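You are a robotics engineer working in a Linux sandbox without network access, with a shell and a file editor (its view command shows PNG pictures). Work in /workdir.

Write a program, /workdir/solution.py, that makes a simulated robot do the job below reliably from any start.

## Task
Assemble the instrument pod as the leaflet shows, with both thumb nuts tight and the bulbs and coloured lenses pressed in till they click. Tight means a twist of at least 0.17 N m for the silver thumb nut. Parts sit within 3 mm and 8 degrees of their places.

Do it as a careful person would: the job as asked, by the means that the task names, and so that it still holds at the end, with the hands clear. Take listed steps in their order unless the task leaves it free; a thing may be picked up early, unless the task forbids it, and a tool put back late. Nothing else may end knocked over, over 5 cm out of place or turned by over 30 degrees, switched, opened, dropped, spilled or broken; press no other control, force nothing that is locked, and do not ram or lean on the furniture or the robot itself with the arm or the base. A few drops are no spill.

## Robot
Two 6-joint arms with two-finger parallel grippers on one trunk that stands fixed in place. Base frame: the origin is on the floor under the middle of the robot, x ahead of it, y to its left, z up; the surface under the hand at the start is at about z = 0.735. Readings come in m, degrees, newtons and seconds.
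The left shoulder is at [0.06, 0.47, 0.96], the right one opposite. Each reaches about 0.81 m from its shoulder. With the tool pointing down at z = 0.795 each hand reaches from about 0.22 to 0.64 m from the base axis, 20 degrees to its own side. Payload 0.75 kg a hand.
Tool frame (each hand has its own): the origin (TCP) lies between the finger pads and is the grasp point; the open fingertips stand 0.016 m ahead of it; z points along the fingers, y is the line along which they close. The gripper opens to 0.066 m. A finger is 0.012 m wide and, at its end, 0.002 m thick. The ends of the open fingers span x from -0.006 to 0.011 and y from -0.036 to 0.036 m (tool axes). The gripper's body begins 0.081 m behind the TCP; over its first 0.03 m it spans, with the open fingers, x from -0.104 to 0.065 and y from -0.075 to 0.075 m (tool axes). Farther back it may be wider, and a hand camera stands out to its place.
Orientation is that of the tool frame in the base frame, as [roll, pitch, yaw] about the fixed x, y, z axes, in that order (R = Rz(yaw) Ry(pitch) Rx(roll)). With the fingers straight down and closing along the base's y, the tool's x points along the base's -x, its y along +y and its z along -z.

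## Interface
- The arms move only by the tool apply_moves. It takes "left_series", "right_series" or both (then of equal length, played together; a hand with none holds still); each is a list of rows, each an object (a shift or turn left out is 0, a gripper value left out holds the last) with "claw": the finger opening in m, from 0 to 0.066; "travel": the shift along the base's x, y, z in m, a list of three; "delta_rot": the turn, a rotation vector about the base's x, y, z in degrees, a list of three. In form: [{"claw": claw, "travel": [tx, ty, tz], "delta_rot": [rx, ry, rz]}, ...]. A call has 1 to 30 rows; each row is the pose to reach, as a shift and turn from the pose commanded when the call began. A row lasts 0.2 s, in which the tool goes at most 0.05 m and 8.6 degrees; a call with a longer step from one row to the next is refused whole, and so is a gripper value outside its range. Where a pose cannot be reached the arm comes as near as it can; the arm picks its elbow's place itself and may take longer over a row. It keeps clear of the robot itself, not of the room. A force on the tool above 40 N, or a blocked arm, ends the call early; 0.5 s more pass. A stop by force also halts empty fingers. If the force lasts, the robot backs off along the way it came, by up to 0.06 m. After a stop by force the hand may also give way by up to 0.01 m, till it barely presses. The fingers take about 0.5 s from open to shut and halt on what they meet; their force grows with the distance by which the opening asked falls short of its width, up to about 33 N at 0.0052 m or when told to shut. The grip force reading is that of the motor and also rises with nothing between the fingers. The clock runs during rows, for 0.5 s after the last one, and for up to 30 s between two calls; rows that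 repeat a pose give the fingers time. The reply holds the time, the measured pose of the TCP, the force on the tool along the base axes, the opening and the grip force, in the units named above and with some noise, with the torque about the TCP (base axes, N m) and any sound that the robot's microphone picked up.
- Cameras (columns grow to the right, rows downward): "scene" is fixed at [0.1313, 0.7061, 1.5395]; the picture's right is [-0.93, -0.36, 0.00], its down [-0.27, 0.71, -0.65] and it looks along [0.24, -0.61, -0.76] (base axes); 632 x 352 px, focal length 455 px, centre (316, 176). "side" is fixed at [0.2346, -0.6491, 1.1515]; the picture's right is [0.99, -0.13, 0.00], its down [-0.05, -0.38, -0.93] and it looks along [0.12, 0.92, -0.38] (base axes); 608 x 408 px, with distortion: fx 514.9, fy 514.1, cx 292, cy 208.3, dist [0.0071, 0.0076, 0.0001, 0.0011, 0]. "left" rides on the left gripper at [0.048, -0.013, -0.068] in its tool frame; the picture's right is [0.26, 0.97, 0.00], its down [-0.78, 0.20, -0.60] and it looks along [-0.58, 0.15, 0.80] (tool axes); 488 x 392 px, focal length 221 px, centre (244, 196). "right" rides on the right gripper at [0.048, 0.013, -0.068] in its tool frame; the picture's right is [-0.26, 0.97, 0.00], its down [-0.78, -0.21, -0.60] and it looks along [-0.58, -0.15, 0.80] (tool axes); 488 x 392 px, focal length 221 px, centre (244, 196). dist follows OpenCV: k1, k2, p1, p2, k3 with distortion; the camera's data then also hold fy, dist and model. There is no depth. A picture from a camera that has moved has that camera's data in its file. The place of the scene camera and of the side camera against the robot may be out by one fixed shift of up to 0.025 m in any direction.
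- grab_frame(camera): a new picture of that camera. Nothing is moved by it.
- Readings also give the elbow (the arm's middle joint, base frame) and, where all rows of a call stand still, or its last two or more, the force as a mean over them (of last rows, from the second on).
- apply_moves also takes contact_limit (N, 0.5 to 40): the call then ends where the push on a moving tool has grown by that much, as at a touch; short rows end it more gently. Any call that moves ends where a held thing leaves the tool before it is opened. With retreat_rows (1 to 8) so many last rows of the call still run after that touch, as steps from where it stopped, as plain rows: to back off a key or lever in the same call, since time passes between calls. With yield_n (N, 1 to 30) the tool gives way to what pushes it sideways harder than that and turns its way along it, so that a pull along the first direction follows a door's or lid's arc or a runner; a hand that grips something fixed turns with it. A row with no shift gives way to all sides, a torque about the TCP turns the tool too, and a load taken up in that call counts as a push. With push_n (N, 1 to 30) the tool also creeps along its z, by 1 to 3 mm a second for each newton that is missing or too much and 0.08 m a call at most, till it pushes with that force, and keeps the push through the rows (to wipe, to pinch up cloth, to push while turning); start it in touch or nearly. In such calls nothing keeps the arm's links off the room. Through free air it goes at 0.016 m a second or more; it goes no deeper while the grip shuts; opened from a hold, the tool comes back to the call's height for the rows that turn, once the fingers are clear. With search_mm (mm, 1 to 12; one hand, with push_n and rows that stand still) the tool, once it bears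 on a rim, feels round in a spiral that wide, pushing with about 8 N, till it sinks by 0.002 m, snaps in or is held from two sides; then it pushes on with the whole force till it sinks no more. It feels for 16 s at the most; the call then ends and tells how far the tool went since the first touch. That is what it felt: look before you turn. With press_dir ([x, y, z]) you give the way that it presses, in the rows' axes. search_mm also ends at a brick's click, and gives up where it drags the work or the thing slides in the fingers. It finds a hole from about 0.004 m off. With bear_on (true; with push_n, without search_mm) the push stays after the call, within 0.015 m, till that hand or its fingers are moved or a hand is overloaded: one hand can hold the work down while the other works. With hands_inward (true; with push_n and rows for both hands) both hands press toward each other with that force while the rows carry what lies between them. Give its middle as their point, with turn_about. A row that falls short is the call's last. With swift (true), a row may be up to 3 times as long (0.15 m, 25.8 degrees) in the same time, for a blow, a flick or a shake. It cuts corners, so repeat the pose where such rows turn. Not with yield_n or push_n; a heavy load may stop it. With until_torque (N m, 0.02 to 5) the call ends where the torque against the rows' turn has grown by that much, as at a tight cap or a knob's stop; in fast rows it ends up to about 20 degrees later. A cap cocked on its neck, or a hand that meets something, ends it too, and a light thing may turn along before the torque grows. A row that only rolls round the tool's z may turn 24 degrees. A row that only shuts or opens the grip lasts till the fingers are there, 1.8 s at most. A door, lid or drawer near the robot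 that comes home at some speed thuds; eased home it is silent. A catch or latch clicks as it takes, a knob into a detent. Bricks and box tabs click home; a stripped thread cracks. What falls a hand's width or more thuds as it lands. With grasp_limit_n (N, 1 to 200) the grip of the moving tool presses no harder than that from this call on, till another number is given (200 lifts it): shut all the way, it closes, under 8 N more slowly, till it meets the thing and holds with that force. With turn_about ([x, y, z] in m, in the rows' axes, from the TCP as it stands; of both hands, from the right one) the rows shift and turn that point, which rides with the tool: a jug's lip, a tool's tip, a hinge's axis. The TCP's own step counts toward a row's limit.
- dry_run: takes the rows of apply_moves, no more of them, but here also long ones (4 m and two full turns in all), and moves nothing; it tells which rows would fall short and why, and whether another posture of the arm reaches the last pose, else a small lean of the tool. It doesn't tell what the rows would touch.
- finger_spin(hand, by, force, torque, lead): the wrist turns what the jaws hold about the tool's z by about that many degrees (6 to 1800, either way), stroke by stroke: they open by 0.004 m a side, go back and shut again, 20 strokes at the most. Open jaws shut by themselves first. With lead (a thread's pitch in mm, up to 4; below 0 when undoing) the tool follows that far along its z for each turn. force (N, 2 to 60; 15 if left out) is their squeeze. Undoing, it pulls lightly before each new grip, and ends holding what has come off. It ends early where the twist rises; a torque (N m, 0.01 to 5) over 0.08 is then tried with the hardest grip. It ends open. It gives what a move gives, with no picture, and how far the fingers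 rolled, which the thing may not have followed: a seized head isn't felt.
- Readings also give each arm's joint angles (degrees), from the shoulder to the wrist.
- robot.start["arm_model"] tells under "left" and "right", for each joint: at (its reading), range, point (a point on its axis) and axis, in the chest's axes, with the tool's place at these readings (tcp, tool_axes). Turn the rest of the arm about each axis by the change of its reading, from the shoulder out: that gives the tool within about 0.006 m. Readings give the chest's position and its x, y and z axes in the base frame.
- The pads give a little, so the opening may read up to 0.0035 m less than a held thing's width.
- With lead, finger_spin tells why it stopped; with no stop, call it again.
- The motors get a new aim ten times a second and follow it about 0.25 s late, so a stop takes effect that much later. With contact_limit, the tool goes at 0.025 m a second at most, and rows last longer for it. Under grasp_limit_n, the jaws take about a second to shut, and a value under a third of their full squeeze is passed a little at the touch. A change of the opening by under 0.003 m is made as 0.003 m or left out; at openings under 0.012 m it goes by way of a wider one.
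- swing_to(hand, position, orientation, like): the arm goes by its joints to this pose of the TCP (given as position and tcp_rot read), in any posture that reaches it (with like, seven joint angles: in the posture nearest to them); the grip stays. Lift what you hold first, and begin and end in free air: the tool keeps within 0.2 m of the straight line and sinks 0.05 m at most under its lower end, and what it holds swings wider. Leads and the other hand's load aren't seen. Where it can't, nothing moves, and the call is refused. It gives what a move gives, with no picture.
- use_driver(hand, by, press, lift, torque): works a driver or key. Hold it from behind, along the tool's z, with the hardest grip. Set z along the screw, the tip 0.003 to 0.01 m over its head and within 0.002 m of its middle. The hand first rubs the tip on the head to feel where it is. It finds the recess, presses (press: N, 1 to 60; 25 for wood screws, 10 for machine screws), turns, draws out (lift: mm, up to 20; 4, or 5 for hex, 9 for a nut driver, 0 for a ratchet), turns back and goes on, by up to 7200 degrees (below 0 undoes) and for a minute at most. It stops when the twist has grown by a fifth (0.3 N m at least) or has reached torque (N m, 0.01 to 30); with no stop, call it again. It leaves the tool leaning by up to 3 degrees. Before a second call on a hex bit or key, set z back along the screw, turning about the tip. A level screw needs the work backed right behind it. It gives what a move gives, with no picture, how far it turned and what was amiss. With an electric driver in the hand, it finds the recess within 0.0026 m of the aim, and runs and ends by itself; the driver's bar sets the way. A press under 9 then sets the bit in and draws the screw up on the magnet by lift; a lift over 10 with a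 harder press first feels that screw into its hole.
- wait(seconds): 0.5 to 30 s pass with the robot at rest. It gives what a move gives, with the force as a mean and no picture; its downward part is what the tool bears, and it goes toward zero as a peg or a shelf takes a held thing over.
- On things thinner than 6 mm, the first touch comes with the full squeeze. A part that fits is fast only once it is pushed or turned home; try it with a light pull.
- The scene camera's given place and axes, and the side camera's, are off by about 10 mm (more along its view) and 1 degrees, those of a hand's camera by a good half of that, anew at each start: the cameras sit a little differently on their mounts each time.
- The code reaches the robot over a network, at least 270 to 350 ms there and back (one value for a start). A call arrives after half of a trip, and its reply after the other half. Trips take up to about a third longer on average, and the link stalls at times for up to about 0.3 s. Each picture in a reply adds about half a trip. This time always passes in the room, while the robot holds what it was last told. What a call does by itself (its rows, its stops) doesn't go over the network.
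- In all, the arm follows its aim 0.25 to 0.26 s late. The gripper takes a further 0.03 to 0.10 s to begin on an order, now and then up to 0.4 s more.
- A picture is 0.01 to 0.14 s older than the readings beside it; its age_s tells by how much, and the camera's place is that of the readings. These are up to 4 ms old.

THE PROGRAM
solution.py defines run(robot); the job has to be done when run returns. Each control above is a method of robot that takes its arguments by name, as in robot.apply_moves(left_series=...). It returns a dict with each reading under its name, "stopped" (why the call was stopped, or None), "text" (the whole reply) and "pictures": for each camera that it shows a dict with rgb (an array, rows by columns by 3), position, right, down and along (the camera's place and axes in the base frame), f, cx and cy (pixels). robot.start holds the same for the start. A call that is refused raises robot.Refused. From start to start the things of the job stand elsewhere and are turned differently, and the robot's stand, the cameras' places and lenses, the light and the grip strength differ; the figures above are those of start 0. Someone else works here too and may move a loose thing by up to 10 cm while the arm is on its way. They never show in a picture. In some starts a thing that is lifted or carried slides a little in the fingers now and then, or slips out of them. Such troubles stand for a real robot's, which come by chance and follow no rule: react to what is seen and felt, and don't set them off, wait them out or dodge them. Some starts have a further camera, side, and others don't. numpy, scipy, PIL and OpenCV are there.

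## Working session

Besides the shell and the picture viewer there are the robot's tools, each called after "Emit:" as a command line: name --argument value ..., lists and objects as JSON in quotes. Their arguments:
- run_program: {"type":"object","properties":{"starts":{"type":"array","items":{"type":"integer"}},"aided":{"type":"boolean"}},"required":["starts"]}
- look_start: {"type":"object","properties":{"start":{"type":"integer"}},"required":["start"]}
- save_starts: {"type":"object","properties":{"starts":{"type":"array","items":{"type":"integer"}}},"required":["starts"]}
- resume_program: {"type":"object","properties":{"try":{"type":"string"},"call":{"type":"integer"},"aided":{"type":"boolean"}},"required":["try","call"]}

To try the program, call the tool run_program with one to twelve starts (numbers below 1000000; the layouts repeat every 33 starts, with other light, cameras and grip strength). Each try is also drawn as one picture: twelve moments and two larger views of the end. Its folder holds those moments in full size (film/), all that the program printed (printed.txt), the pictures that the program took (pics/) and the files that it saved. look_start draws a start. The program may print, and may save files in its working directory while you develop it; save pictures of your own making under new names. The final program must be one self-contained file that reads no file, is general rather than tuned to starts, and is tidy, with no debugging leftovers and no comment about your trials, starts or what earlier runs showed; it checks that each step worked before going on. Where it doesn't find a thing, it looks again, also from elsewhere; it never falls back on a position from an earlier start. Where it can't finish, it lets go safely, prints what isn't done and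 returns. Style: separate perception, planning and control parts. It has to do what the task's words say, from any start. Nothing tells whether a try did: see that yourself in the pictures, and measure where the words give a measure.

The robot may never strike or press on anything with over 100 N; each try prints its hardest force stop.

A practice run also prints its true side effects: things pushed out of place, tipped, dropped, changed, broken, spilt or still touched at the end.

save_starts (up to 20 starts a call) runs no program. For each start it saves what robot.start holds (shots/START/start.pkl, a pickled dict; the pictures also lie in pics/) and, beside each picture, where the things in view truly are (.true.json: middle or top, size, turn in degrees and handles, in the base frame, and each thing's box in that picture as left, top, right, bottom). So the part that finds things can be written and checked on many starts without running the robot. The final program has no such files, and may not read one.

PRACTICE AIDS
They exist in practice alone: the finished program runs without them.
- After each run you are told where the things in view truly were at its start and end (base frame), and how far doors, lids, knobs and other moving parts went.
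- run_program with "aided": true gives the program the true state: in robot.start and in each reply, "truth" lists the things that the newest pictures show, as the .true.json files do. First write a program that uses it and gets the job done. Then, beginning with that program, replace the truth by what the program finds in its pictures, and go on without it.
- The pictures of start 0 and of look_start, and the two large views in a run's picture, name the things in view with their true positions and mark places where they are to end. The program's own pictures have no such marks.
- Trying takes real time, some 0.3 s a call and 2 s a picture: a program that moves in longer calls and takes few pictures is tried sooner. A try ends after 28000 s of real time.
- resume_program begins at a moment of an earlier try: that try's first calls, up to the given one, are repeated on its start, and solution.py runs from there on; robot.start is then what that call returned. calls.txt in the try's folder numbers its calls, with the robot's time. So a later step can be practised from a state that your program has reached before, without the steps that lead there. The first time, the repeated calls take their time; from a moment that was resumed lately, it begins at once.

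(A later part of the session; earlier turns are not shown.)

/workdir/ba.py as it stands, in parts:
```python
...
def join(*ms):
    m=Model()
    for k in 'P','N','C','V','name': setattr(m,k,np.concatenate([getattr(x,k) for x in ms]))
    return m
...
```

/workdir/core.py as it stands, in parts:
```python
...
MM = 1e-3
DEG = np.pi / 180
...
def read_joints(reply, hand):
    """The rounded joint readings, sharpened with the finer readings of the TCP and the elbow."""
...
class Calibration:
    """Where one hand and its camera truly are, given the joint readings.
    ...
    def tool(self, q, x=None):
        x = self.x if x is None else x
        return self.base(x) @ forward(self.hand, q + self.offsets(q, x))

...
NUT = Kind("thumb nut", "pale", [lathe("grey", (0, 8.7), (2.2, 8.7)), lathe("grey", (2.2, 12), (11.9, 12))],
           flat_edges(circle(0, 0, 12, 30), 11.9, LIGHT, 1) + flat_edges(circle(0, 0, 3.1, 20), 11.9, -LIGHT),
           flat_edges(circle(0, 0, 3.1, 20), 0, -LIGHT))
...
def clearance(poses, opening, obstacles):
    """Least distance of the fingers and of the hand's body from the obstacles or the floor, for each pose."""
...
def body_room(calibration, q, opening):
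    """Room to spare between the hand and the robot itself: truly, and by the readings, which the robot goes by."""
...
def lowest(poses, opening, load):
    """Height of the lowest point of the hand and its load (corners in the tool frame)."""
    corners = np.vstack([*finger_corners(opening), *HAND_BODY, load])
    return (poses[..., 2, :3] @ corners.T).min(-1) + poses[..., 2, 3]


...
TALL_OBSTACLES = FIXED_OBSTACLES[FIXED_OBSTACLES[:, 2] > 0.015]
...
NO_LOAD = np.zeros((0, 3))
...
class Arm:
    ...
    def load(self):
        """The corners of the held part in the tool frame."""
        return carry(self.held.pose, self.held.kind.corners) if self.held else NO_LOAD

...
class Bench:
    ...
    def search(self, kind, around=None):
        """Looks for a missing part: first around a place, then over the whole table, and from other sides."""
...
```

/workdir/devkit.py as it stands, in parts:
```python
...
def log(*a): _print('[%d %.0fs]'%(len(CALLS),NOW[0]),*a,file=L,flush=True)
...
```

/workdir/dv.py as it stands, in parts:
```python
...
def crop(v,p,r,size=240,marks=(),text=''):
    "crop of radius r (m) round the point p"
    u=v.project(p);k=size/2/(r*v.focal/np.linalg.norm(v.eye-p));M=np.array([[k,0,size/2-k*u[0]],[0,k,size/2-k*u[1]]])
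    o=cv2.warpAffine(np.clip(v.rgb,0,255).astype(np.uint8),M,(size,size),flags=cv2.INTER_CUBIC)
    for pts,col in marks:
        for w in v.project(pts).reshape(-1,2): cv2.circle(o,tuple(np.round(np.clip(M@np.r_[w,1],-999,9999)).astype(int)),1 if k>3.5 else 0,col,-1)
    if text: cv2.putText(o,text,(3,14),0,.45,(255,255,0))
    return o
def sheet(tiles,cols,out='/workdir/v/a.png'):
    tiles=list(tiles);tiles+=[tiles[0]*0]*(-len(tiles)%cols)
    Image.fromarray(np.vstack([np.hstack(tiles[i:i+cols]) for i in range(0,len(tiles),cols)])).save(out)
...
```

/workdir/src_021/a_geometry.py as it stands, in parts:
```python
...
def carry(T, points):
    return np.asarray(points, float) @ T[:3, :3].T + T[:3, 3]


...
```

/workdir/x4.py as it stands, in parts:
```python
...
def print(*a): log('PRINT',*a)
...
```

```bash
cd /workdir; cat > m14.py <<'E'
import re,sys,glob
for f in sorted(glob.glob('/workdir/runs/%s_start*/log.txt'%sys.argv[1])):
    txt=open(f).read()
    for n in (6,7):
        m=re.search(r'CK %d\n(.*?)(CK %d\n|END)'%(n,n+1),txt,re.S)
        if not m: continue
        out=[];y0=None;tot=0;team=''
        for l in m.group(1).split('\n'):
            if 'truth nut' in l and not team:
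                c=[(abs(float(b)-(95 if n==6 else -95)),float(y)) for a,b,z,y in re.findall(r'nut \[(\S+) (\S+) (\S+)\] t\S+ y(\S+);',l)]
                y0=min(c)[1]-90
            if 'TEAM' in l:
                if not team: team=' '.join(l.split('TEAM')[1].split()[:3]);y0+=90
                else: out.append('|')
            if 'STRIP' in l: out.append('S')
            k=re.search(r'NUT until (\S+) (\w+) from (\S+) hand (\S+) z (\S+) tq \[\S+ \S+ (\S+)\] w (\S+) .* yaw (\S+) z (\S+)',l)
            if k:
                y=float(k[8]);d=(y0-y+30)%360-30;tot+=d;y0=y
                if tot>2100 or k[2]=='STOP': out.append('%s%s:%+.0f(%s%s)'%(k[1][1:],'S' if k[2]=='STOP' else 't',tot-2160,k[6].replace('0.','.'),'' if float(k[7])>22 else ' w%.0f'%float(k[7])))
        print(f.split('start')[1][:2],n,team,*out)
E
python3 m14.py 021
```

```text
33 6 0 0 108 .12t:-3(-.04) .12S:+24(-.17) .22S:+59(-.14) .22S:+59(-.22)
33 7 1 15 60 .12t:+8(-.01) .12S:+38(-.16) .22t:+64(.10) .22S:+72(-.29) .22S:+72(-.28)
34 6 
34 7 
41 6 0 0 108 .12t:-9(.09) .12S:+45(-.32) .22S:+56(-.31) .22S:+65(-.30)
41 7 1 0 108 .12t:-7(.02) .12S:+19(-.20) .22t:+55(.22) .22t:+64(.15) .22S:+65(-.04 w0) | .12S:+62(-.30) .22S:+62(-.13) .22S:+62(-.07 w0) | .12S:+67(-.22) .22t:+91(.16) .22S:+93(-.18) .22t:+122(.03) .22S:+126(-.24)
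48 6 0 0 108 .12t:-16(-.01) .12S:+38(-.21) .22S:+58(-.28) .22S:+62(-.13)
48 7 1 0 108 .12t:+15(.09) .12S:+53(-.27) .22S:+74(-.15) .22S:+75(-.13) S .25S:+75(-.24) S .30t:+78(.18) S .36S:+78(-.02 w0) | .12S:+73(-.32) .22S:+74(-.15) .22S:+74(-.06 w0) | .12S:+74(-.17) .22S:+75(-.17) .22S:+75(-.13) S .25S:+75(-.04 w0)
51 6 0 0 108 .12t:-9(.07) .12S:+39(-.19) .22S:+73(-.13) .22S:+86(-.11)
51 7 1 0 108 .12t:-4(-.05) .12S:+89(-.22) .22t:+124(.13) .22S:+126(-.33) .22S:+127(.02 w0) | .12S:+129(-.21) .22S:+147(-.01) .22t:+170(.22) .22S:+170(-.24)
54 6 0 0 108 .12t:-17(.01) .12S:+35(-.25) .22t:+58(.21) .22S:+61(-.15) .22S:+69(-.21)
54 7 1 0 108 .12t:+15(.09) .12S:+25(-.22) .22S:+28(-.09) .22S:+67(.01)
55 6 0 0 108 .12t:-16(.09) .12S:+49(-.23) .22S:+69(-.18) .22S:+73(-.18)
55 7 1 0 108 .12t:+2(.11) .12S:+35(-.18) .22S:+64(-.12) .22S:+66(-.27) S .25S:+66(-.05 w0) | .12S:+70(-.25) .22S:+70(-.09) .22S:+70(-.04) S .25S:+73(-.06) S .30S:+74(-.04 w0) | .12S:+72(-.28) .22S:+73(-.18) .22S:+73(-.02 w0)
56 6 0 0 108 .12t:-7(.08) .12S:+47(-.20) .22S:+77(-.25) .22S:+84(-.28)
56 7 1 0 108 .12t:-1(.10) .12S:+33(-.23) .22S:+69(.04) .22S:+71(-.15) S .25t:+79(-.06 w21) S .30S:+79(.01 w0) | .12S:+76(-.34) .22S:+76(-.26) .22S:+77(-.03 w0) | .12S:+76(-.32) .22S:+78(-.11) .22S:+78(-.28) S .25S:+77(-.14) S .30S:+78(-.05 w0)
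57 6 0 0 108 .12t:-10(.00) .12S:+45(-.25) .22t:+66(.12) .22S:+66(-.03) .22S:+67(-.22)
57 7 1 0 108 .12t:-11(.12) .12S:+23(-.10) .22S:+40(-.07 w0) | .12S:+41(-.24) .22t:+49(.17 w18) .22t:+53(.27) .22S:+53(-.02 w0) | .12S:+62(-.18) .22t:+94(.19) .22t:+98(.00 w20)
61 6 0 0 108 .12t:-12(.01) .12S:+31(-.19) .22t:+55(.22) .22S:+57(-.17) .22S:+58(-.02 w0) | .12S:+61(-.27) .22S:+63(-.14) .22S:+65(-.16)
61 7 1 0 108 .12t:-3(-.05) .12S:+61(-.25) .22S:+71(-.13) .22S:+71(-.09)
63 6 0 0 108 .12t:-19(.09) .12S:+38(-.25) .22S:+71(.00) .22S:+72(.01 w0) | .12S:+76(-.25) .22S:+85(-.12) .22S:+100(-.16)
63 7 1 0 108 .12t:-1(.08) .12S:+36(-.27) .22t:+73(.16) .22S:+73(-.19) .22S:+73(-.26)
64 6 0 0 108 .12t:-11(-.04) .12S:+39(-.26) .22S:+66(-.22) .22S:+65(-.03)
64 7 1 0 108 .12t:+8(-.06) .12S:+39(-.06) .22t:+69(.12) .22S:+70(-.03 w0) | .12S:+71(-.27) .22S:+71(-.03) .22S:+72(-.08)
```

```bash
cd /workdir; python3 - <<'E'
import pickle
D=pickle.load(open('/workdir/runs/021_start41/V.pkl','rb'))
for k,kw,r in D['calls'][::-1]:
    t=[t for t in r.get('truth') or [] if 'nut' in t['name']]
    if t: print(t[0]);break
for i,(k,kw,r) in enumerate(D['calls']):
    if 'until_torque' in kw and r['stopped'] and i>600 and i<660: print(i,r['text'][:420].replace('\n',' | '));print()
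E
```

```text
{'name': 'silver thumb nut', 'centre': [0.364, 0.221, 0.789], 'size': [0.025, 0.025, 0.013], 'yaw': 96.0, 'tilt': 0, 'foot_top_z': [0.782, 0.795]}
622 t: 1263.1 | left_position: [0.3849, 0.2169, 0.7988] | left_tcp_rot: [-175.2, 36.6, 87.5] | left_ft_force: [-1.0, 0.9, 0.0] | left_ft_torque: [0.03, -0.09, 0.03] | left_gripper_width: 0.0 | left_grip_force: 23.1 | left_joint angles: [21.3, 27.6, 0.0, 115.4, 56.4, 45.0, -117.0] | left_elbow: [0.239, 0.3999, 1.1979] | right_position: [0.359, 0.0274, 0.8044] | right_tcp_rot: [-179.8, 0.8, -38.1] | right_ft_force: [-4.8, -7.9, 0.7] | right_ft_to

648 t: 1320.8 | left_position: [0.3866, 0.2171, 0.7989] | left_tcp_rot: [-175.5, 36.6, 87.7] | left_ft_force: [-3.0, 0.3, 0.6] | left_ft_torque: [0.04, -0.06, 0.04] | left_gripper_width: 0.0 | left_grip_force: 23.1 | left_joint angles: [21.3, 27.6, 0.0, 115.4, 56.6, 44.7, -117.0] | left_elbow: [0.239, 0.4, 1.198] | right_position: [0.3608, 0.0254, 0.8012] | right_tcp_rot: [-179.9, 0.6, -24.9] | right_ft_force: [-3.7, -6.3, -0.1] | right_ft_torq
```

```bash
cd /workdir; sed -n '/CK 7/,/CK 8/p' runs/021_start41/log.txt | grep -E "NUT|TEAM|PRINT|GAVE" | cut -c1-175 | tail -19;  sed -n '/CK 7/,/CK 8/p' runs/021_start51/log.txt | grep -E "NUT|TEAM|PRINT|GAVE|truth" | cut -c1-175 | tail -24
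```

```text
[605 1210s]   NUT until 0.12 through from -111 hand 40.9 z 58.8 tq [0.12 -0.11 -0.03] w 23.4 [1 1 -1] | yaw -62 z 45 pod -2 [-2 3]
[611 1228s]   NUT until 0.12 through from -111 hand 41.3 z 59.9 tq [0.17 -0.20 0.00] w 23.6 [-6 -12 -0] | yaw 81 z 44 pod -2 [-3 3]
[618 1249s]   NUT until 0.12 through from -111 hand 41.5 z 60.2 tq [-0.16 0.19 0.02] w 23.6 [3 7 3] | yaw -133 z 44 pod -2 [-3 3]
[624 1263s]   NUT until 0.12 STOP from -111 hand -129.8 z 59.1 tq [0.22 -0.17 -0.20] w 23.4 [-5 -8 1] | yaw -159 z 44 pod -2 [-3 3]
[635 1287s]   NUT until 0.22 through from -105 hand -142.8 z 60.1 tq [-0.08 0.07 0.22] w 23.6 [-2 -4 5] | yaw 165 z 43 pod -2 [-2 3]
[642 1306s]   NUT until 0.22 through from -105 hand -142.8 z 60.1 tq [-0.24 0.24 0.15] w 22.4 [1 -0 3] | yaw 156 z 43 pod -4 [-4 5]
[650 1321s]   NUT until 0.22 STOP from -105 hand -116.6 z 56.0 tq [0.04 -0.09 -0.04] w 0.0 [-4 -6 -0] | yaw 155 z 44 pod -7 [-9 5]
[655 1329s] PRINT Trying again: the fingers slipped off the thumb nut
[655 1329s] TEAM 1 0 108 [24 90 40]
[673 1355s]   NUT until 0.12 STOP from -110 hand -104.3 z 60.0 tq [0.09 -0.11 -0.30] w 23.4 [-4 -9 -0] | yaw 158 z 44 pod -7 [-10 6]
[683 1370s]   NUT until 0.22 STOP from -103 hand -110.3 z 59.0 tq [0.25 -0.11 -0.13] w 23.4 [-6 -8 -1] | yaw 158 z 44 pod -9 [-12 7]
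[692 1383s]   NUT until 0.22 STOP from -103 hand -107.4 z 57.8 tq [0.08 -0.04 -0.07] w 0.0 [-5 -8 0] | yaw 158 z 43 pod -11 [-15 8]
[697 1391s] PRINT Trying again: the fingers slipped off the thumb nut
[697 1391s] TEAM 1 0 108 [21 93 40]
[715 1418s]   NUT until 0.12 STOP from -109 hand -103.8 z 59.5 tq [0.27 -0.12 -0.22] w 23.4 [-4 -8 1] | yaw 153 z 44 pod -10 [-16 7]
[724 1436s]   NUT until 0.22 through from -102 hand -140.1 z 59.3 tq [0.14 -0.07 0.16] w 23.6 [-4 -8 0] | yaw 129 z 43 pod -10 [-16 8]
[732 1448s]   NUT until 0.22 STOP from -102 hand -102.4 z 59.3 tq [0.20 -0.07 -0.18] w 23.6 [-4 -8 -0] | yaw 127 z 44 pod -11 [-17 8]
[741 1468s]   NUT until 0.22 through from -102 hand -140.2 z 60.2 tq [-0.18 0.22 0.03] w 23.4 [4 6 6] | yaw 98 z 43 pod -11 [-17 9]
[747 1480s]   NUT until 0.22 STOP from -102 hand -114.9 z 58.6 tq [0.10 -0.13 -0.24] w 23.2 [-4 -7 -1] | yaw 94 z 44 pod -12 [-19 9]
[590 1139s]   truth nut [1 95 44] t0 y-101; nut [-1 -94 50] t0 y87; pod [-3 6] -2
[599 1153s]   truth nut [1 95 44] t0 y-101; nut [0 -95 50] t0 y87; pod [-3 6] -2
[599 1153s] TEAM 1 0 108 [21 93 40]
[616 1189s]   NUT until 0.12 through from -113 hand 39.3 z 58.7 tq [0.09 -0.05 -0.02] w 23.6 [1 1 -1] | yaw -130 z 50 pod -2 [-3 6]
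[623 1212s]   NUT until 0.12 through from -113 hand 39.4 z 59.4 tq [0.11 -0.07 0.05] w 23.4 [-5 -4 -0] | yaw 15 z 50 pod -3 [-4 7]
[629 1235s]   NUT until 0.12 through from -113 hand 39.2 z 59.5 tq [0.18 -0.10 -0.08] w 23.4 [-3 -3 1] | yaw 159 z 49 pod -3 [-3 6]
[635 1258s]   NUT until 0.12 through from -113 hand 39.4 z 59.5 tq [-0.03 -0.03 0.09] w 23.6 [-2 -3 0] | yaw -57 z 49 pod -2 [-2 6]
[642 1282s]   NUT until 0.12 through from -113 hand 39.0 z 58.3 tq [-0.17 0.18 0.05] w 23.9 [5 8 3] | yaw 87 z 47 pod -2 [-2 7]
[650 1308s]   NUT until 0.12 through from -113 hand 39.1 z 59.3 tq [-0.03 0.03 0.07] w 23.6 [3 4 2] | yaw -129 z 46 pod -2 [-1 7]
[656 1331s]   NUT until 0.12 through from -113 hand 39.5 z 58.8 tq [-0.09 0.13 0.09] w 23.4 [1 1 1] | yaw 16 z 46 pod -3 [-4 6]
[663 1356s]   NUT until 0.12 through from -113 hand 39.8 z 59.8 tq [0.01 -0.04 0.01] w 23.6 [-2 -3 -0] | yaw 162 z 46 pod -4 [-4 7]
[671 1383s]   NUT until 0.12 through from -113 hand 39.7 z 60.6 tq [0.24 -0.11 0.06] w 23.2 [-3 -2 1] | yaw -53 z 46 pod -3 [-3 7]
[677 1406s]   NUT until 0.12 through from -113 hand 39.0 z 58.0 tq [-0.15 0.19 -0.05] w 23.8 [4 8 3] | yaw 91 z 44 pod -2 [-2 7]
[683 1424s]   NUT until 0.12 STOP from -113 hand 159.9 z 59.8 tq [0.02 -0.04 -0.22] w 23.6 [-0 -1 2] | yaw -2 z 44 pod -3 [-2 6]
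[693 1448s]   NUT until 0.22 through from -107 hand -144.3 z 60.9 tq [0.02 0.09 0.13] w 23.6 [-0 -0 -1] | yaw -37 z 45 pod -3 [-2 7]
[699 1457s]   NUT until 0.22 STOP from -107 hand -107.5 z 58.3 tq [0.02 0.04 -0.33] w 23.4 [-1 -0 1] | yaw -39 z 43 pod -3 [-3 8]
[708 1472s]   NUT until 0.22 STOP from -107 hand -123.6 z 56.9 tq [0.01 0.04 0.02] w 0.0 [0 -1 1] | yaw -40 z 43 pod -6 [-7 9]
[713 1481s] PRINT Trying again: the fingers slipped off the thumb nut
[713 1481s] TEAM 1 0 108 [22 94 40]
[731 1507s]   NUT until 0.12 STOP from -112 hand -106.8 z 58.4 tq [0.13 -0.02 -0.21] w 23.6 [-1 -3 0] | yaw -42 z 43 pod -6 [-7 9]
[740 1525s]   NUT until 0.22 STOP from -106 hand -126.2 z 58.6 tq [0.20 -0.10 -0.01] w 23.6 [-2 -0 1] | yaw -60 z 43 pod -7 [-8 10]
[750 1547s]   NUT until 0.22 through from -106 hand -143.4 z 59.8 tq [-0.08 0.12 0.22] w 23.0 [-0 -3 -0] | yaw -83 z 46 pod -7 [-8 10]
[756 1556s]   NUT until 0.22 STOP from -106 hand -106.8 z 59.2 tq [0.05 0.02 -0.24] w 23.4 [-1 0 0] | yaw -83 z 43 pod -7 [-9 10]
[770 1578s]   truth nut [0 96 44] t0 y-100; nut [1 -95 44] t0 y-82; pod [-9 10] -7
```

```bash
cd /workdir; cat > a.py <<'E'
from dv import *
D=load('021_start34');V=D['V']
print([ (t['name'],t['centre'],t['tilt']) for n,p,y,t in D['things'] if 'nut' in n or 'leaf' in n])
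print([(n,p[:3,3]/MM,np.arccos(p[2,2])/DEG,s) for n,p,s,seat in D['CK'][-1]['parts'] if seat is None])
print([(n,p[:3,3]/MM,np.arccos(p[2,2])/DEG,s) for n,p,s,seat in D['CK'][6]['parts'] if seat is None])
e=V[-1];print(e['by'],e['q']/DEG,e['tool'][:3,3]/MM,e['opening'])
x,rb,nm=D['cal'][1];c=Calibration('right',nm,rb);c.x=x;c.stand_front=.182
rep=D['calls'][-2][2]
q=read_joints(rep,'right');print(q/DEG,lowest(c.tool(q),e['opening'],NO_LOAD),body_room(c,q[None],e['opening']),clearance(c.tool(q)[None],e['opening'],TALL_OBSTACLES))
p=np.array([180,-171,-5])*MM
sheet([cv2.resize(np.clip(e['v'].rgb,0,255).astype(np.uint8),(392,392)),crop(e['v'],p,.04,392),crop(e['v'],p,.04,392,[(m,(255,0,255)) for m in e['marks']])],3)
E
python3 a.py
```

```text
[('silver thumb nut', [0.544, -0.199, 0.741], 0), ('silver thumb nut', [0.523, -0.27, 0.751], 0), ('pod leaflet', [0.72, -0.096, 0.868], 0)]
[('red lens', array([ 119.04, -177.88,    6.24]), np.float64(90.00114986323925), np.True_)]
[('thumb nut', array([ 157.8 , -241.23,   -0.07]), np.float64(0.19287812383398165), np.True_), ('thumb nut', array([ 173.98, -171.85,   -2.26]), np.float64(0.14613656479398876), np.True_), ('green lens', array([ -96.78, -154.11,    6.25]), np.float64(89.99439952074391), np.True_), ('blue lens', array([  -9.81, -301.18,   -3.68]), np.float64(90.02743902451189), np.True_), ('red lens', array([ 119.04, -177.88,    6.24]), np.float64(90.00114986323925), np.True_)]
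look_at<inspect [26.9  47.86 58.64  3.   72.38 -2.26] [ 184.86 -182.24   84.15] 0.0332
[26.9  47.86 58.64  3.   72.38 -2.26] 0.06811457157076291 [0.3] [[0.05]
 [0.01]]
```

View /workdir/v/a.png

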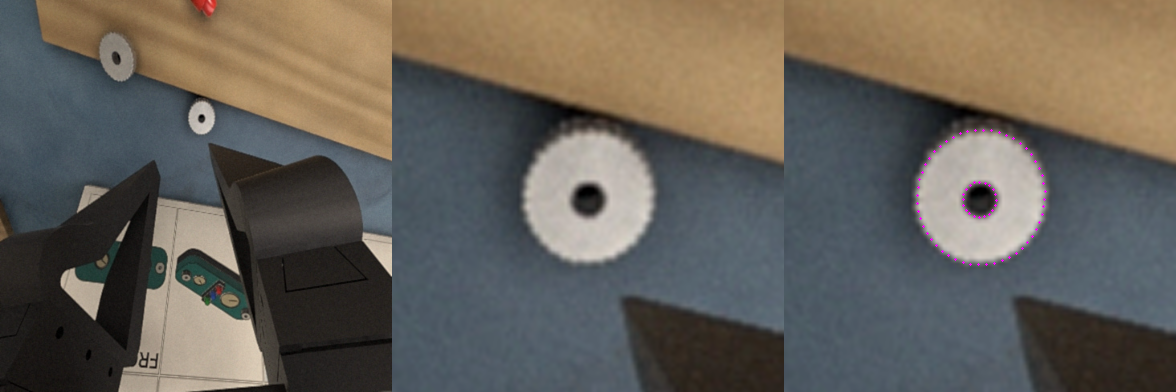

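```bash
cd /workdir; sed -n '/CK 9/,/CK 10/p' runs/021_start41/log.txt | grep -vE "push|  pod " | cut -c1-260 | head -40; echo; grep -B14 -A3 "PRINT Trying again: the right arm fell short" runs/021_start63/log.txt | cut -c1-330
```

```text
[821 1601s] CK 9
[821 1601s] SEAT blue lens (0, -8, 40.1)
[826 1621s]   inspect blue lens left [-142 -52 -1] 0.87/t180 0.84/t180 0.81/t0 0.72/t90 0.68/t90 views 2
[827 1633s] PICK blue lens left relay -37/52 MAKESHIFT 2.2 w10 skew0 roll0 cost 6.3 open 22/22
[832 1640s]   pick share 0.94 [0.4 -1.0 0.0 -0.0 0.0 -3.6]
[835 1646s]   settle [0.3 -0.7 1.5 -0.1 0.0 -0.1]
[838 1652s]   FAILED in fit the fingers did not shut on the blue lens as they should
[838 1652s] PRINT Trying again: the fingers did not shut on the blue lens as they should
[838 1652s] SEAT blue lens (0, -8, 40.1)
[848 1676s]   inspect blue lens right [-140 -54 -1] 0.78/t179 0.76/t180 0.71/t179 0.71/t180 0.67/t0 views 3
[849 1689s] PICK blue lens right relay -37/52 MAKESHIFT 2.2 w10 skew0 roll0 cost 6.2 open 22/22
[854 1696s]   pick share 0.78 [-0.8 0.7 0.0 0.0 -0.1 2.3]
[856 1700s]    > apply_moves None right hand out of reach, approached as far as the arm can: row 1 (row 1: the arm would meet the robot's body; short by 0.003 m and 0.0 degrees)
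[858 1704s]   FAILED in fit the right arm fell short: out of reach
[858 1704s] PRINT Trying again: the right arm fell short: out of reach
[858 1704s] SEAT blue lens (0, -8, 40.1)
[863 1722s]   inspect blue lens left [-141 -52 -1] 0.89/t179 0.88/t180 0.79/t0 0.71/t90 0.71/t90 views 2
[864 1735s] PICK blue lens left relay -37/52 MAKESHIFT 2.2 w10 skew0 roll0 cost 7.7 open 22/22
[869 1742s]   pick share 1.00 [0.1 -0.2 0.0 -0.0 -0.0 -7.8]
[872 1748s]   settle [-0.1 -0.4 2.5 -0.2 -0.1 -0.0]
[875 1753s]   FAILED in fit the fingers did not shut on the blue lens as they should
[875 1753s] PRINT Trying again: the fingers did not shut on the blue lens as they should
[875 1753s] SEAT blue lens (0, -8, 40.1)
[880 1770s]   inspect blue lens right [-153 -48 -4] 0.83/t90 0.71/t180 0.70/t0 0.64/t90 0.62/t90 views 2
[885 1782s]   inspect blue lens left [-153 -46 -4] 0.83/t90 0.82/t90 0.71/t0 0.70/t180 0.67/t90 views 2
[886 1789s] PICK blue lens left relay 15/15 MAKESHIFT 1.3 w13 skew20 roll0 cost 3.6 open 25/25
[890 1796s]   pick share 0.91 [1.0 0.2 -0.0 -0.0 -0.1 -1.3]
[891 1799s]   settle [0.6 -0.9 1.0 -0.0 -0.0 0.1]
[894 1804s]   held 0.93/37 [-1.6 -0.2 -1.2 -0.0 -0.1 -0.0] open 11.4
[896 1806s]   held 0.84/32 [-0.3 0.1 0.0 0.2 0.0 -0.0] open 11.4
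[905 1822s]   inspect blue lens left [20 179 6] 0.89/t90 0.86/t90 0.66/t90 0.63/t180 0.61/t0 views 2
[906 1824s] PICK blue lens left final 45/-45 roll-0 cost 0.6 open 25/25
[913 1835s]   pick share 1.00 [0.6 -0.1 0.0 -0.1 0.0 -0.3]
[915 1839s]   settle [-0.4 -0.2 -0.2 -0.0 0.0 0.2]
[918 1843s]   held 0.77/27 [-0.1 0.1 -0.1 -0.0 -0.0 0.0] open 11.4
[921 1849s]   held 0.73/27 [0.0 -0.0 -0.1 -0.1 -0.0 0.0] open 11.4
[923 1851s]   held 0.72/26 [0.0 -0.0 0.1 -0.1 0.0 0.0] open 11.4
[925 1855s]   settle [-0.4 0.4 -0.3 -0.2 0.1 0.2]
[928 1861s]   height 1.4
[929 1861s]   truth lens [-1 -7 51] t2 y120; pod [-19 8] -12

[565 1072s]    > apply_moves stopped in row 17 (left hand): the torque grew by the amount asked; the commanded pose is now the measured one stopped in row 17 (left hand): the torque grew by the amount asked; the commanded pose is now the measured one
[566 1072s]   NUT until 0.22 STOP from 157 hand 130.3 z 59.7 tq [-0.10 -0.03 -0.16] w 23.4 [-1 1 2] | yaw 82 z 43 pod -6 [4 7]
[579 1092s]   pod 0.79/278 [1.9 0.6 -0.6 0.1 0.0 -1.3]
[579 1092s]   pod 0.79/276 [-0.0 -0.0 -0.6 0.1 0.0 -0.0]
[579 1092s]   sits score 0.89 [-0.2 0.3 0.7 -0.7 -1.7 1.4]
[579 1092s]   sits True
[579 1092s]   truth nut [1 96 44] t0 y82; pod [4 7] -6
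[579 1092s] CK 7
[579 1092s] SEAT thumb nut (0, -95, 42.5)
[584 1100s]   inspect thumb nut right [79 -279 6] 0.84/t0 0.84/t0 0.77/t180 0.60/t90 0.55/t90 views 2
[585 1103s] PICK thumb nut right final -7/-7 roll-0 cost 0.0 open 37/37
[592 1114s]   pick share 0.79 [0.9 1.6 -0.0 -0.0 -0.0 -12.9]
[593 1117s]    > apply_moves None right hand out of reach, approached as far as the arm can: row 7 (row 7: joint 6 at its end (1 is at the shoulder); short by 0.006 m and 4.0 degrees)
[595 1121s]   FAILED in fit the right arm fell short: out of reach
[595 1121s] PRINT Trying again: the right arm fell short: out of reach
[595 1121s] SEAT thumb nut (0, -95, 42.5)
[600 1128s]   inspect thumb nut right [80 -278 6] 0.83/t1 0.82/t0 0.75/t180 0.56/t90 0.55/t90 views 2
[601 1131s] PICK thumb nut right final -7/-7 roll-0 cost 0.1 open 37/37
```

```bash
cd /workdir; sed -n '/CK 7/,/TEAM/p' runs/021_start64/log.txt | grep -E "PICK|height|truth|PRINT|inspect|held|settle" | cut -c1-150 | awk 'NR<22 || NR>50' | head -48; grep -A7 THUMB runs/021_start5[14]/log.txt | grep -E "THUMB|snap|heard" | cut -c1-140 | head -20
```

```text
[580 1120s]   inspect thumb nut right [109 -298 6] 0.91/t0 0.90/t0 0.85/t6u 0.81/t180 0.61/t142u views 2
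[581 1123s] PICK thumb nut right final -8/-7 roll-0 cost 0.0 open 37/37
[588 1134s]   settle [0.1 1.0 -0.9 0.1 -0.0 0.1]
[591 1138s]   held 0.64/58 [-0.3 -0.1 0.1 -0.0 -0.0 0.0] open 23.6
[593 1140s]   held 0.81/72 [0.2 0.1 -0.6 -0.1 -0.0 0.1] open 23.6
[595 1143s]   held 0.81/72 [-0.0 -0.0 0.0 -0.0 -0.0 -0.2] open 23.6
[596 1146s]   settle [-0.3 -0.3 1.2 0.2 -0.1 0.1]
[598 1149s]   height 7.4
[599 1149s]   truth nut [-1 95 44] t0 y-178; nut [1 -94 56] t1 y-13; pod [-7 -4] 1
[601 1151s]   held 0.82/73 [0.0 -0.0 0.1 -0.0 -0.0 0.0] open 23.6
[604 1157s]   settle [0.6 0.1 0.7 0.1 -0.1 0.1]
[606 1161s]   height 7.9
[607 1161s]   truth nut [1 95 44] t0 y-179; nut [1 -93 56] t1 y-14; pod [-7 -4] 2
[609 1163s]   held 0.83/74 [0.0 0.0 -0.0 -0.0 -0.0 -0.0] open 23.6
[610 1166s]   settle [0.3 0.4 -0.2 0.0 -0.0 -0.3]
[612 1170s]   height 7.9
[613 1170s]   truth nut [1 95 44] t0 y-179; nut [3 -92 57] t1 y-14; pod [-7 -4] 2
[615 1172s]   held 0.84/75 [0.0 0.0 -0.1 -0.0 -0.0 -0.3] open 23.6
[618 1178s]   settle [-0.6 -0.5 1.6 0.1 0.1 -0.1]
[620 1182s]   height 7.6
[621 1182s]   truth nut [0 95 44] t0 y-179; nut [1 -93 55] t1 y-14; pod [-7 -4] 2
[690 1290s]   held 0.73/66 [-0.1 0.1 0.1 0.0 -0.0 -0.3] open 23.9
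[692 1293s]   held 0.73/66 [0.0 0.0 -0.0 -0.0 -0.0 -0.2] open 23.9
[694 1297s]   settle [-0.1 0.0 0.1 -0.1 0.0 0.1]
[697 1303s]   height 1.2
[698 1303s]   truth nut [0 95 44] t0 y-178; nut [1 -94 50] t0 y-65; pod [-6 -3] 2
[707 1316s]   truth nut [0 95 44] t0 y-178; nut [1 -95 50] t0 y-65; pod [-6 -3] 2
runs/021_start51/log.txt:[128 228s] THUMB
runs/021_start51/log.txt-[141 249s]    > apply_moves None heard: snap
runs/021_start51/log.txt:[289 519s] THUMB
runs/021_start51/log.txt-[300 536s]    > apply_moves None heard: snap
runs/021_start51/log.txt:[828 1676s] THUMB
runs/021_start51/log.txt:[979 1925s] THUMB
runs/021_start54/log.txt:[98 167s] THUMB
runs/021_start54/log.txt-[110 187s]    > apply_moves None heard: snap
runs/021_start54/log.txt:[224 380s] THUMB
runs/021_start54/log.txt-[234 396s]    > apply_moves None heard: snap
runs/021_start54/log.txt:[762 1519s] THUMB
runs/021_start54/log.txt:[880 1709s] THUMB
```

```bash
cd /workdir; grep -n -B1 -A3 "JOINT_LIMITS =" src/a_geometry.py; cat > a.py <<'E'
from dv import *
D=load('021_start63');C=D['calls']
for i in range(583,596):
    k,kw,r=C[i]
    if k!='grab_frame': print(i+1,k,len(kw.get('right_series',[])),r['right_joint angles'],r['right_position'],r['right_tcp_rot'])
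print(C[592][1]['right_series'][-3:])
D=load('021_start64');V=D['V']
print([(i,e['call']) for i,e in enumerate(V) if 588<e['call']<625 or 688<e['call']<700])
t=[]
for e in V:
    if e['call'] in (591,593,595,601,609,690,692) :
        p=carry(e['tool']@e['held'][1],NUT.middle);t.append(crop(e['v'],p,.035,300,[(m,(255,0,255)) for m in e['marks'][:1]],str(e['call'])))
        print(e['call'],carry(e['held'][1],NUT.middle)/MM,e['held'][1][:3,2])
sheet(t,4)
E
python3 a.py; sed -n '/CK 7/,/TEAM/p' runs/021_start64/log.txt | grep -E "  pod |pick share" | head -8
```

```text
116-JOINT_AXES = (2, 1, 1, 2, 1, 2)
117:JOINT_LIMITS = np.array([[-175, 175], [-104, 70], [2, 178], [-175, 175], [-105, 126], [-175, 175]]) * DEG
118-READ_INDEX = [0, 1, 3, 4, 5, 6]
119-READ_SIGN = {"left": np.array([-1, 1, 1, -1, 1, -1]), "right": np.ones(6)}
120-MAX_OPENING = 0.066
585 apply_moves 1 [19.8, 32.4, 0.0, 89.9, 24.3, 53.5, -79.9] [0.4957, -0.2429, 0.8338] [177.9, 20.4, -94.6]
586 swing_to 0 [19.7, 25.5, 0.0, 92.6, 24.5, 53.8, -80.1] [0.492, -0.244, 0.8791] [-178.2, 22.2, -93.1]
587 swing_to 0 [22.3, 26.2, 0.0, 90.9, 18.1, 55.2, -3.8] [0.4877, -0.2393, 0.8758] [164.3, 7.3, -164.3]
588 swing_to 0 [25.0, 26.9, 0.0, 89.1, 11.4, 56.6, 72.4] [0.4863, -0.2348, 0.8741] [170.3, -7.7, 127.5]
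589 swing_to 0 [27.7, 27.4, 0.0, 87.6, 4.8, 57.6, 148.7] [0.4862, -0.2307, 0.8749] [179.9, -8.5, 56.6]
590 swing_to 0 [27.7, 34.8, 0.0, 83.8, 4.8, 57.7, 148.8] [0.4935, -0.2264, 0.8303] [-178.3, -5.3, 56.3]
591 apply_moves 7 [27.8, 39.8, 0.0, 85.1, 5.4, 51.8, 148.0] [0.4921, -0.226, 0.7824] [-178.0, -5.0, 56.4]
593 apply_moves 9 [28.9, 41.2, 0.0, 85.9, 1.9, 48.3, 175.0] [0.4934, -0.225, 0.7664] [-178.9, -4.7, 32.6]
594 swing_to 0 [28.9, 41.2, 0.0, 86.0, 1.9, 48.2, 175.1] [0.4926, -0.2255, 0.7656] [-178.9, -4.6, 32.5]
595 apply_moves 9 [28.9, 34.2, 0.0, 84.1, 2.0, 56.9, 175.2] [0.4938, -0.2238, 0.8335] [-178.6, -4.9, 32.6]
596 swing_to 0 [28.9, 37.1, 0.0, 78.4, 1.4, 63.6, 86.7] [0.4978, -0.223, 0.8345] [179.0, -1.1, 121.6]
[{'travel': [-0.0014337406208057568, 0.004028920055860946, -0.023278499022176935], 'delta_rot': [-0.8673192209282455, 0.25996803205893915, -27.63665521552234]}, {'travel': [-0.0014337406208056458, 0.004028920055860946, -0.023278499022176935], 'delta_rot': [-0.8673192209282458, 0.2599680320589389, -27.63665521552234]}, {'travel': [-0.000959112972514109, 0.0018210836384281448, -0.01858597856396149], 'delta_rot': [-0.657301482494184, 0.14090916381093582, -27.728259878301607]}]
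[(148, 591), (149, 593), (150, 595), (151, 599), (152, 601), (153, 607), (154, 609), (155, 613), (156, 615), (157, 621), (158, 623), (174, 690), (175, 692), (176, 698)]
591 [ 3.91  0.01 13.37] [ 0.13  0.   -0.99]
593 [ 3.62 -0.06 13.45] [ 0.13  0.   -0.99]
595 [ 3.86  0.02 12.88] [ 0.13  0.   -0.99]
601 [ 3.85 -0.01 12.89] [ 0.13 -0.   -0.99]
609 [ 3.85 -0.03 12.94] [ 0.13 -0.   -0.99]
690 [ 2.28 -0.23 14.15] [ 0.14  0.   -0.99]
692 [ 2.13 -0.1  14.24] [ 0.14  0.   -0.99]
[586 1130s]   pick share 0.87 [-0.5 -0.4 -0.0 -0.1 -0.1 -8.0]
[593 1140s]   pod 0.87/33 [0.2 1.4 0.1 0.0 0.0 0.2]
[595 1143s]   pod 0.77/33 [0.2 -0.0 -0.3 0.0 -0.0 -0.0]
[601 1151s]   pod 0.81/34 [-0.2 0.4 -0.2 0.0 -0.0 0.1]
[609 1163s]   pod 0.81/35 [1.1 0.3 -0.2 0.0 -0.0 0.1]
[615 1172s]   pod 0.80/37 [-0.9 -0.0 -0.4 0.0 -0.1 0.5]
[623 1184s]   pod 0.85/33 [0.4 0.1 -0.4 0.0 -0.0 -0.3]
[629 1193s]   pod 0.82/36 [-0.2 -0.1 -0.2 0.0 -0.0 0.3]
```

View /workdir/v/a.png

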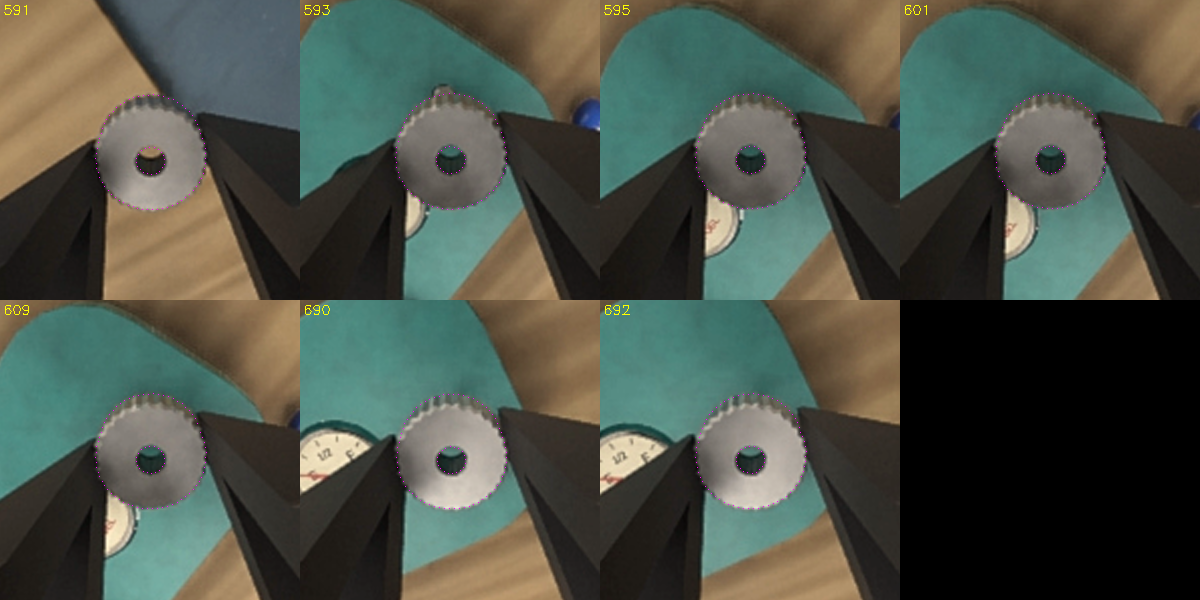

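```bash
cd /workdir; cat > m15.py <<'E'
import re,sys,glob
for f in sorted(glob.glob('/workdir/runs/%s_start*/log.txt'%sys.argv[1])):
    txt=open(f).read();out=[]
    for blk in re.split(r'\] CK ',txt)[1:]:
        h=re.findall(r'height (\S+)',blk);p=re.findall(r'push (\d+) ',blk)
        out.append('%s:%d%s%s'%(blk.split('\n')[0],len(h),'r'*len(re.findall('PICK .* relay',blk)),'T'*blk.count('THUMB')))
    print(f.split('start')[1].split('/')[0],*out)
E
python3 m15.py 021; for s in 54 55 56 33 64 63; do grep -B3 -A6 -m1 "LOSE" runs/021_start$s/log.txt | grep -E "inspect|LOSE|stock" | cut -c1-200; done; grep -h "stock" runs/021_start5[45]/log.txt | cut -c1-330
```

```text
33 0:1rr 1:1 2:1 3:1 4:1 5:1 6:1 7:1 8:1 9:1r 10:1r
34 0:1r 1:1r 2:1rT 3:1 4:1 5:1 6:0 7:0 8:0 9:0 10:0
41 0:1 1:1r 2:1r 3:1 4:1 5:1 6:1 7:1 8:1r 9:1rrrr 10:2
48 0:1 1:1r 2:1r 3:1r 4:2 5:1 6:1 7:1 8:1 9:1r 10:1r
51 0:1rT 1:1r 2:1rT 3:1 4:1 5:1 6:1 7:1 8:1rT 9:1r 10:1rT
54 0:1T 1:1 2:1rT 3:1 4:1 5:1r 6:2 7:1 8:1T 9:1r 10:1T
55 0:1 1:1r 2:1rT 3:1 4:2 5:1 6:1 7:2 8:1r 9:1 10:1r
56 0:1 1:1r 2:1r 3:1 4:1 5:1 6:2 7:1 8:1 9:1r 10:1r
57 0:1r 1:1r 2:1rr 3:1 4:1 5:1 6:1 7:2 8:1r 9:1r 10:1r
61 0:1r 1:1r 2:1r 3:1 4:1 5:1 6:1 7:1 8:2r 9:1r 10:3
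63 0:4 1:2 2:1r 3:1 4:1 5:2 6:1 7:1 8:4 9:5r 10:1r
64 0:1rr 1:1r 2:1r 3:1 4:1 5:1r 6:4 7:11 8:2rr 9:1r 10:1
[255 430s] LOSE speedometer [133 233 17]
[263 444s] stock fasci[127 49 14] t1 fuel [19 322 7] t0 thumb[114 -286 6] t0 thumb[136 -165 6] t0 green[-37 -291 6] t90 blue [-77 -59 6] t90 red l[200 -159 -4] t90 speed[92 219 17] t0
[263 444s]   FAILED in inspect the speedometer was not where it had been
[267 452s]   inspect speedometer left [92 218 17] 0.91/t1 0.91/t0 0.48/t90 0.47/t91 0.47/t91 views 2
[305 505s] LOSE fuel gauge [28 198 17]
[312 515s] stock fasci[117 0 14] t0 thumb[164 -202 6] t0 thumb[93 -143 6] t0 green[6 -318 -1] t0 blue [-88 -221 6] t90 red l[2 -170 6] t90 fuel [-12 229 17] t1
[312 515s]   FAILED in inspect the fuel gauge was not where it had been
[316 525s]   inspect fuel gauge left [-13 228 17] 0.90/t0 0.90/t0 0.61/t90 0.60/t90 0.57/t90 views 2
[127 218s] LOSE bulb [-74 127 6]
[135 230s] stock fasci[117 0 14] t0 speed[-55 329 7] t1 fuel [-30 226 17] t1 bulb[-161 -9 -4] t90 thumb[116 -307 3] t52 thumb[128 -149 6] t0 green[-103 -209 6] t90 blue [3 -209 6] t90 red l[42 -155 6]
[135 230s]   FAILED in inspect the bulb was not where it had been
[144 251s]   inspect bulb left [-156 14 -4] 0.72/t90 0.72/t90 0.71/t90 0.71/t90 0.45/t90 views 3
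[80 142s] LOSE bulb [-101 -54 6]
[87 152s] stock fasci[117 0 14] t0 speed[60 320 17] t1 fuel [61 243 17] t0 bulb[-113 48 6] t90 bulb[-91 199 6] t90 thumb[117 -162 6] t0 thumb[139 -262 6] t0 green[-100 -247 9] t180 blue [39 -204 6] t9
[87 152s]   FAILED in inspect the bulb was not where it had been
[91 163s]   inspect bulb left [-74 -114 6] 0.77/t90 0.76/t90 0.54/t90 0.36/t0 views 2
[74 136s] LOSE bulb [-80 141 6]
[81 147s] stock fasci[125 -76 14] t1 speed[69 259 17] t1 fuel [-39 318 12] t19 bulb[-123 140 6] t90 bulb[-129 315 -4] t90 thumb[21 -138 6] t0 thumb[110 -298 6] t0 green[41 -307 -4] t90 blue [-62 -116 
[81 147s]   FAILED in inspect the bulb was not where it had been
[85 158s]   inspect bulb left [-118 70 6] 0.74/t90 0.74/t90 0.64/t92u 0.63/t90u 0.41/t61u views 2
[304 515s] LOSE fuel gauge [98 268 17]
[311 526s] stock fasci[136 49 14] t0 thumb[2 -168 6] t0 thumb[80 -278 6] t0 green[-103 -349 -4] t90 blue [-148 15 -1] t180 red l[198 -96 -4] t90 fuel [31 207 17] t1
[311 526s]   FAILED in inspect the fuel gauge was not where it had been
[315 536s]   inspect fuel gauge left [31 206 17] 0.86/t0 0.85/t1 0.54/t90 0.54/t90 0.53/t90 views 2
[60 76s] stock fasci[127 49 14] t1 speed[133 233 17] t0 fuel [19 322 7] t0 bulb[-90 94 6] t90 bulb[-94 233 6] t90 bulb[-86 47 6] t90 thumb[114 -286 6] t0 thumb[136 -165 6] t0 green[-37 -291 6] t90 blue [-77 -59 6] t90 red l[200 -159 -4] t90
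[263 444s] stock fasci[127 49 14] t1 fuel [19 322 7] t0 thumb[114 -286 6] t0 thumb[136 -165 6] t0 green[-37 -291 6] t90 blue [-77 -59 6] t90 red l[200 -159 -4] t90 speed[92 219 17] t0
[287 485s] stock fasci[127 49 14] t1 fuel [19 322 7] t0 thumb[114 -286 6] t0 thumb[136 -165 6] t0 green[-37 -291 6] t90 blue [-77 -59 6] t90 red l[200 -159 -4] t90 speed[88 216 17] t0
[60 74s] stock fasci[117 0 14] t0 speed[-11 318 13] t13 fuel [28 198 17] t1 bulb[-117 316 -4] t90 bulb[-91 257 6] t90 bulb[-101 100 6] t90 thumb[164 -202 6] t0 thumb[93 -143 6] t0 green[6 -318 -1] t0 blue [-88 -221 6] t90 red l[2 -170 6] t90
[312 515s] stock fasci[117 0 14] t0 thumb[164 -202 6] t0 thumb[93 -143 6] t0 green[6 -318 -1] t0 blue [-88 -221 6] t90 red l[2 -170 6] t90 fuel [-12 229 17] t1
```

```bash
cd /workdir; cat > a.py <<'E'
from dv import *
D=load('021_start61');V=D['V']
print([e['call'] for e in V[:8]])
sheet([cv2.resize(np.clip(e['v'].rgb,0,255).astype(np.uint8),(390,313)) for e in V[:6]],3)
E
python3 a.py; python3 - <<'E'
import re
t=open('/workdir/runs/021_start54/log.txt').read()
print(t[t.index('[278 473s]')-700:t.index('[278 473s]')+1300])
E
```

```text
[3, 5, 7, 9, 11, 13, 15, 18]
i[127 49 14] t1 fuel [19 322 7] t0 thumb[114 -286 6] t0 thumb[136 -165 6] t0 green[-37 -291 6] t90 blue [-77 -59 6] t90 red l[200 -159 -4] t90 speed[92 219 17] t0
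[263 444s]   FAILED in inspect the speedometer was not where it had been
[263 444s]   FAILED in fit the speedometer was not where it had been
[263 444s] PRINT Trying again: the speedometer was not where it had been
[263 444s] SEAT speedometer (0, 45, 4)
[267 452s]   inspect speedometer left [92 218 17] 0.91/t1 0.91/t0 0.48/t90 0.47/t91 0.47/t91 views 2
[268 455s] PICK speedometer left final -31/-30 roll0 cost 1.0 open 66/66
[273 462s]   pick share 0.76 [-0.1 -0.7 -0.2 0.4 -0.2 -0.2]
[276 469s]   settle [-0.5 0.9 -0.8 0.2 0.3 -0.2]
[278 473s]    > apply_moves stopped in row 8 (left hand): the held thing left the tool; the commanded pose is now the measured one stopped in row 8 (left hand): the held thing left the tool; the commanded pose is now the measured one
[280 476s] LOSE speedometer [93 217 91]
[287 485s] stock fasci[127 49 14] t1 fuel [19 322 7] t0 thumb[114 -286 6] t0 thumb[136 -165 6] t0 green[-37 -291 6] t90 blue [-77 -59 6] t90 red l[200 -159 -4] t90 speed[88 216 17] t0
[287 485s]   FAILED in fit the left arm fell short: stopped in row 8 (left hand): the held thing left the tool; the commanded pose is now the measured one
[287 485s] PRINT Trying again: the left arm fell short: stopped in row 8 (left hand): the held thing left the tool; the commanded pose is now the measured one
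[287 485s] SEAT speedometer (0, 45, 4)
[291 495s]   inspect speedometer left [88 215 17] 0.84/t0 0.84/t0 0.51/t90 0.49/t91 0.47/t90 views 2
[292 498s] PICK speedometer left final -15/-15 roll-0 cost 1.3 open 66/66
[295 502s]   pick share 0.68 [-0.1 -0.3 -0.2 0.4 0.1 -0.9]
[297 507s]   settle [0.3 0.1 0.5 -0.1 -0.1 0.0]
[300 512s]   held 0.88/99 [0.0 -0.0 0.9 0.6 0.3 -1.3] open 55.3
[305 520s]   held 0.80/87 [0.4 0.0 4.7 0.1 0.2 0.1] open 55.3
[305 520s]   pod 0.96/153 [-0.4 0.6 1.5 -0.2 0.1 -0.1]
[307 523s]   held 0.85/93 
```

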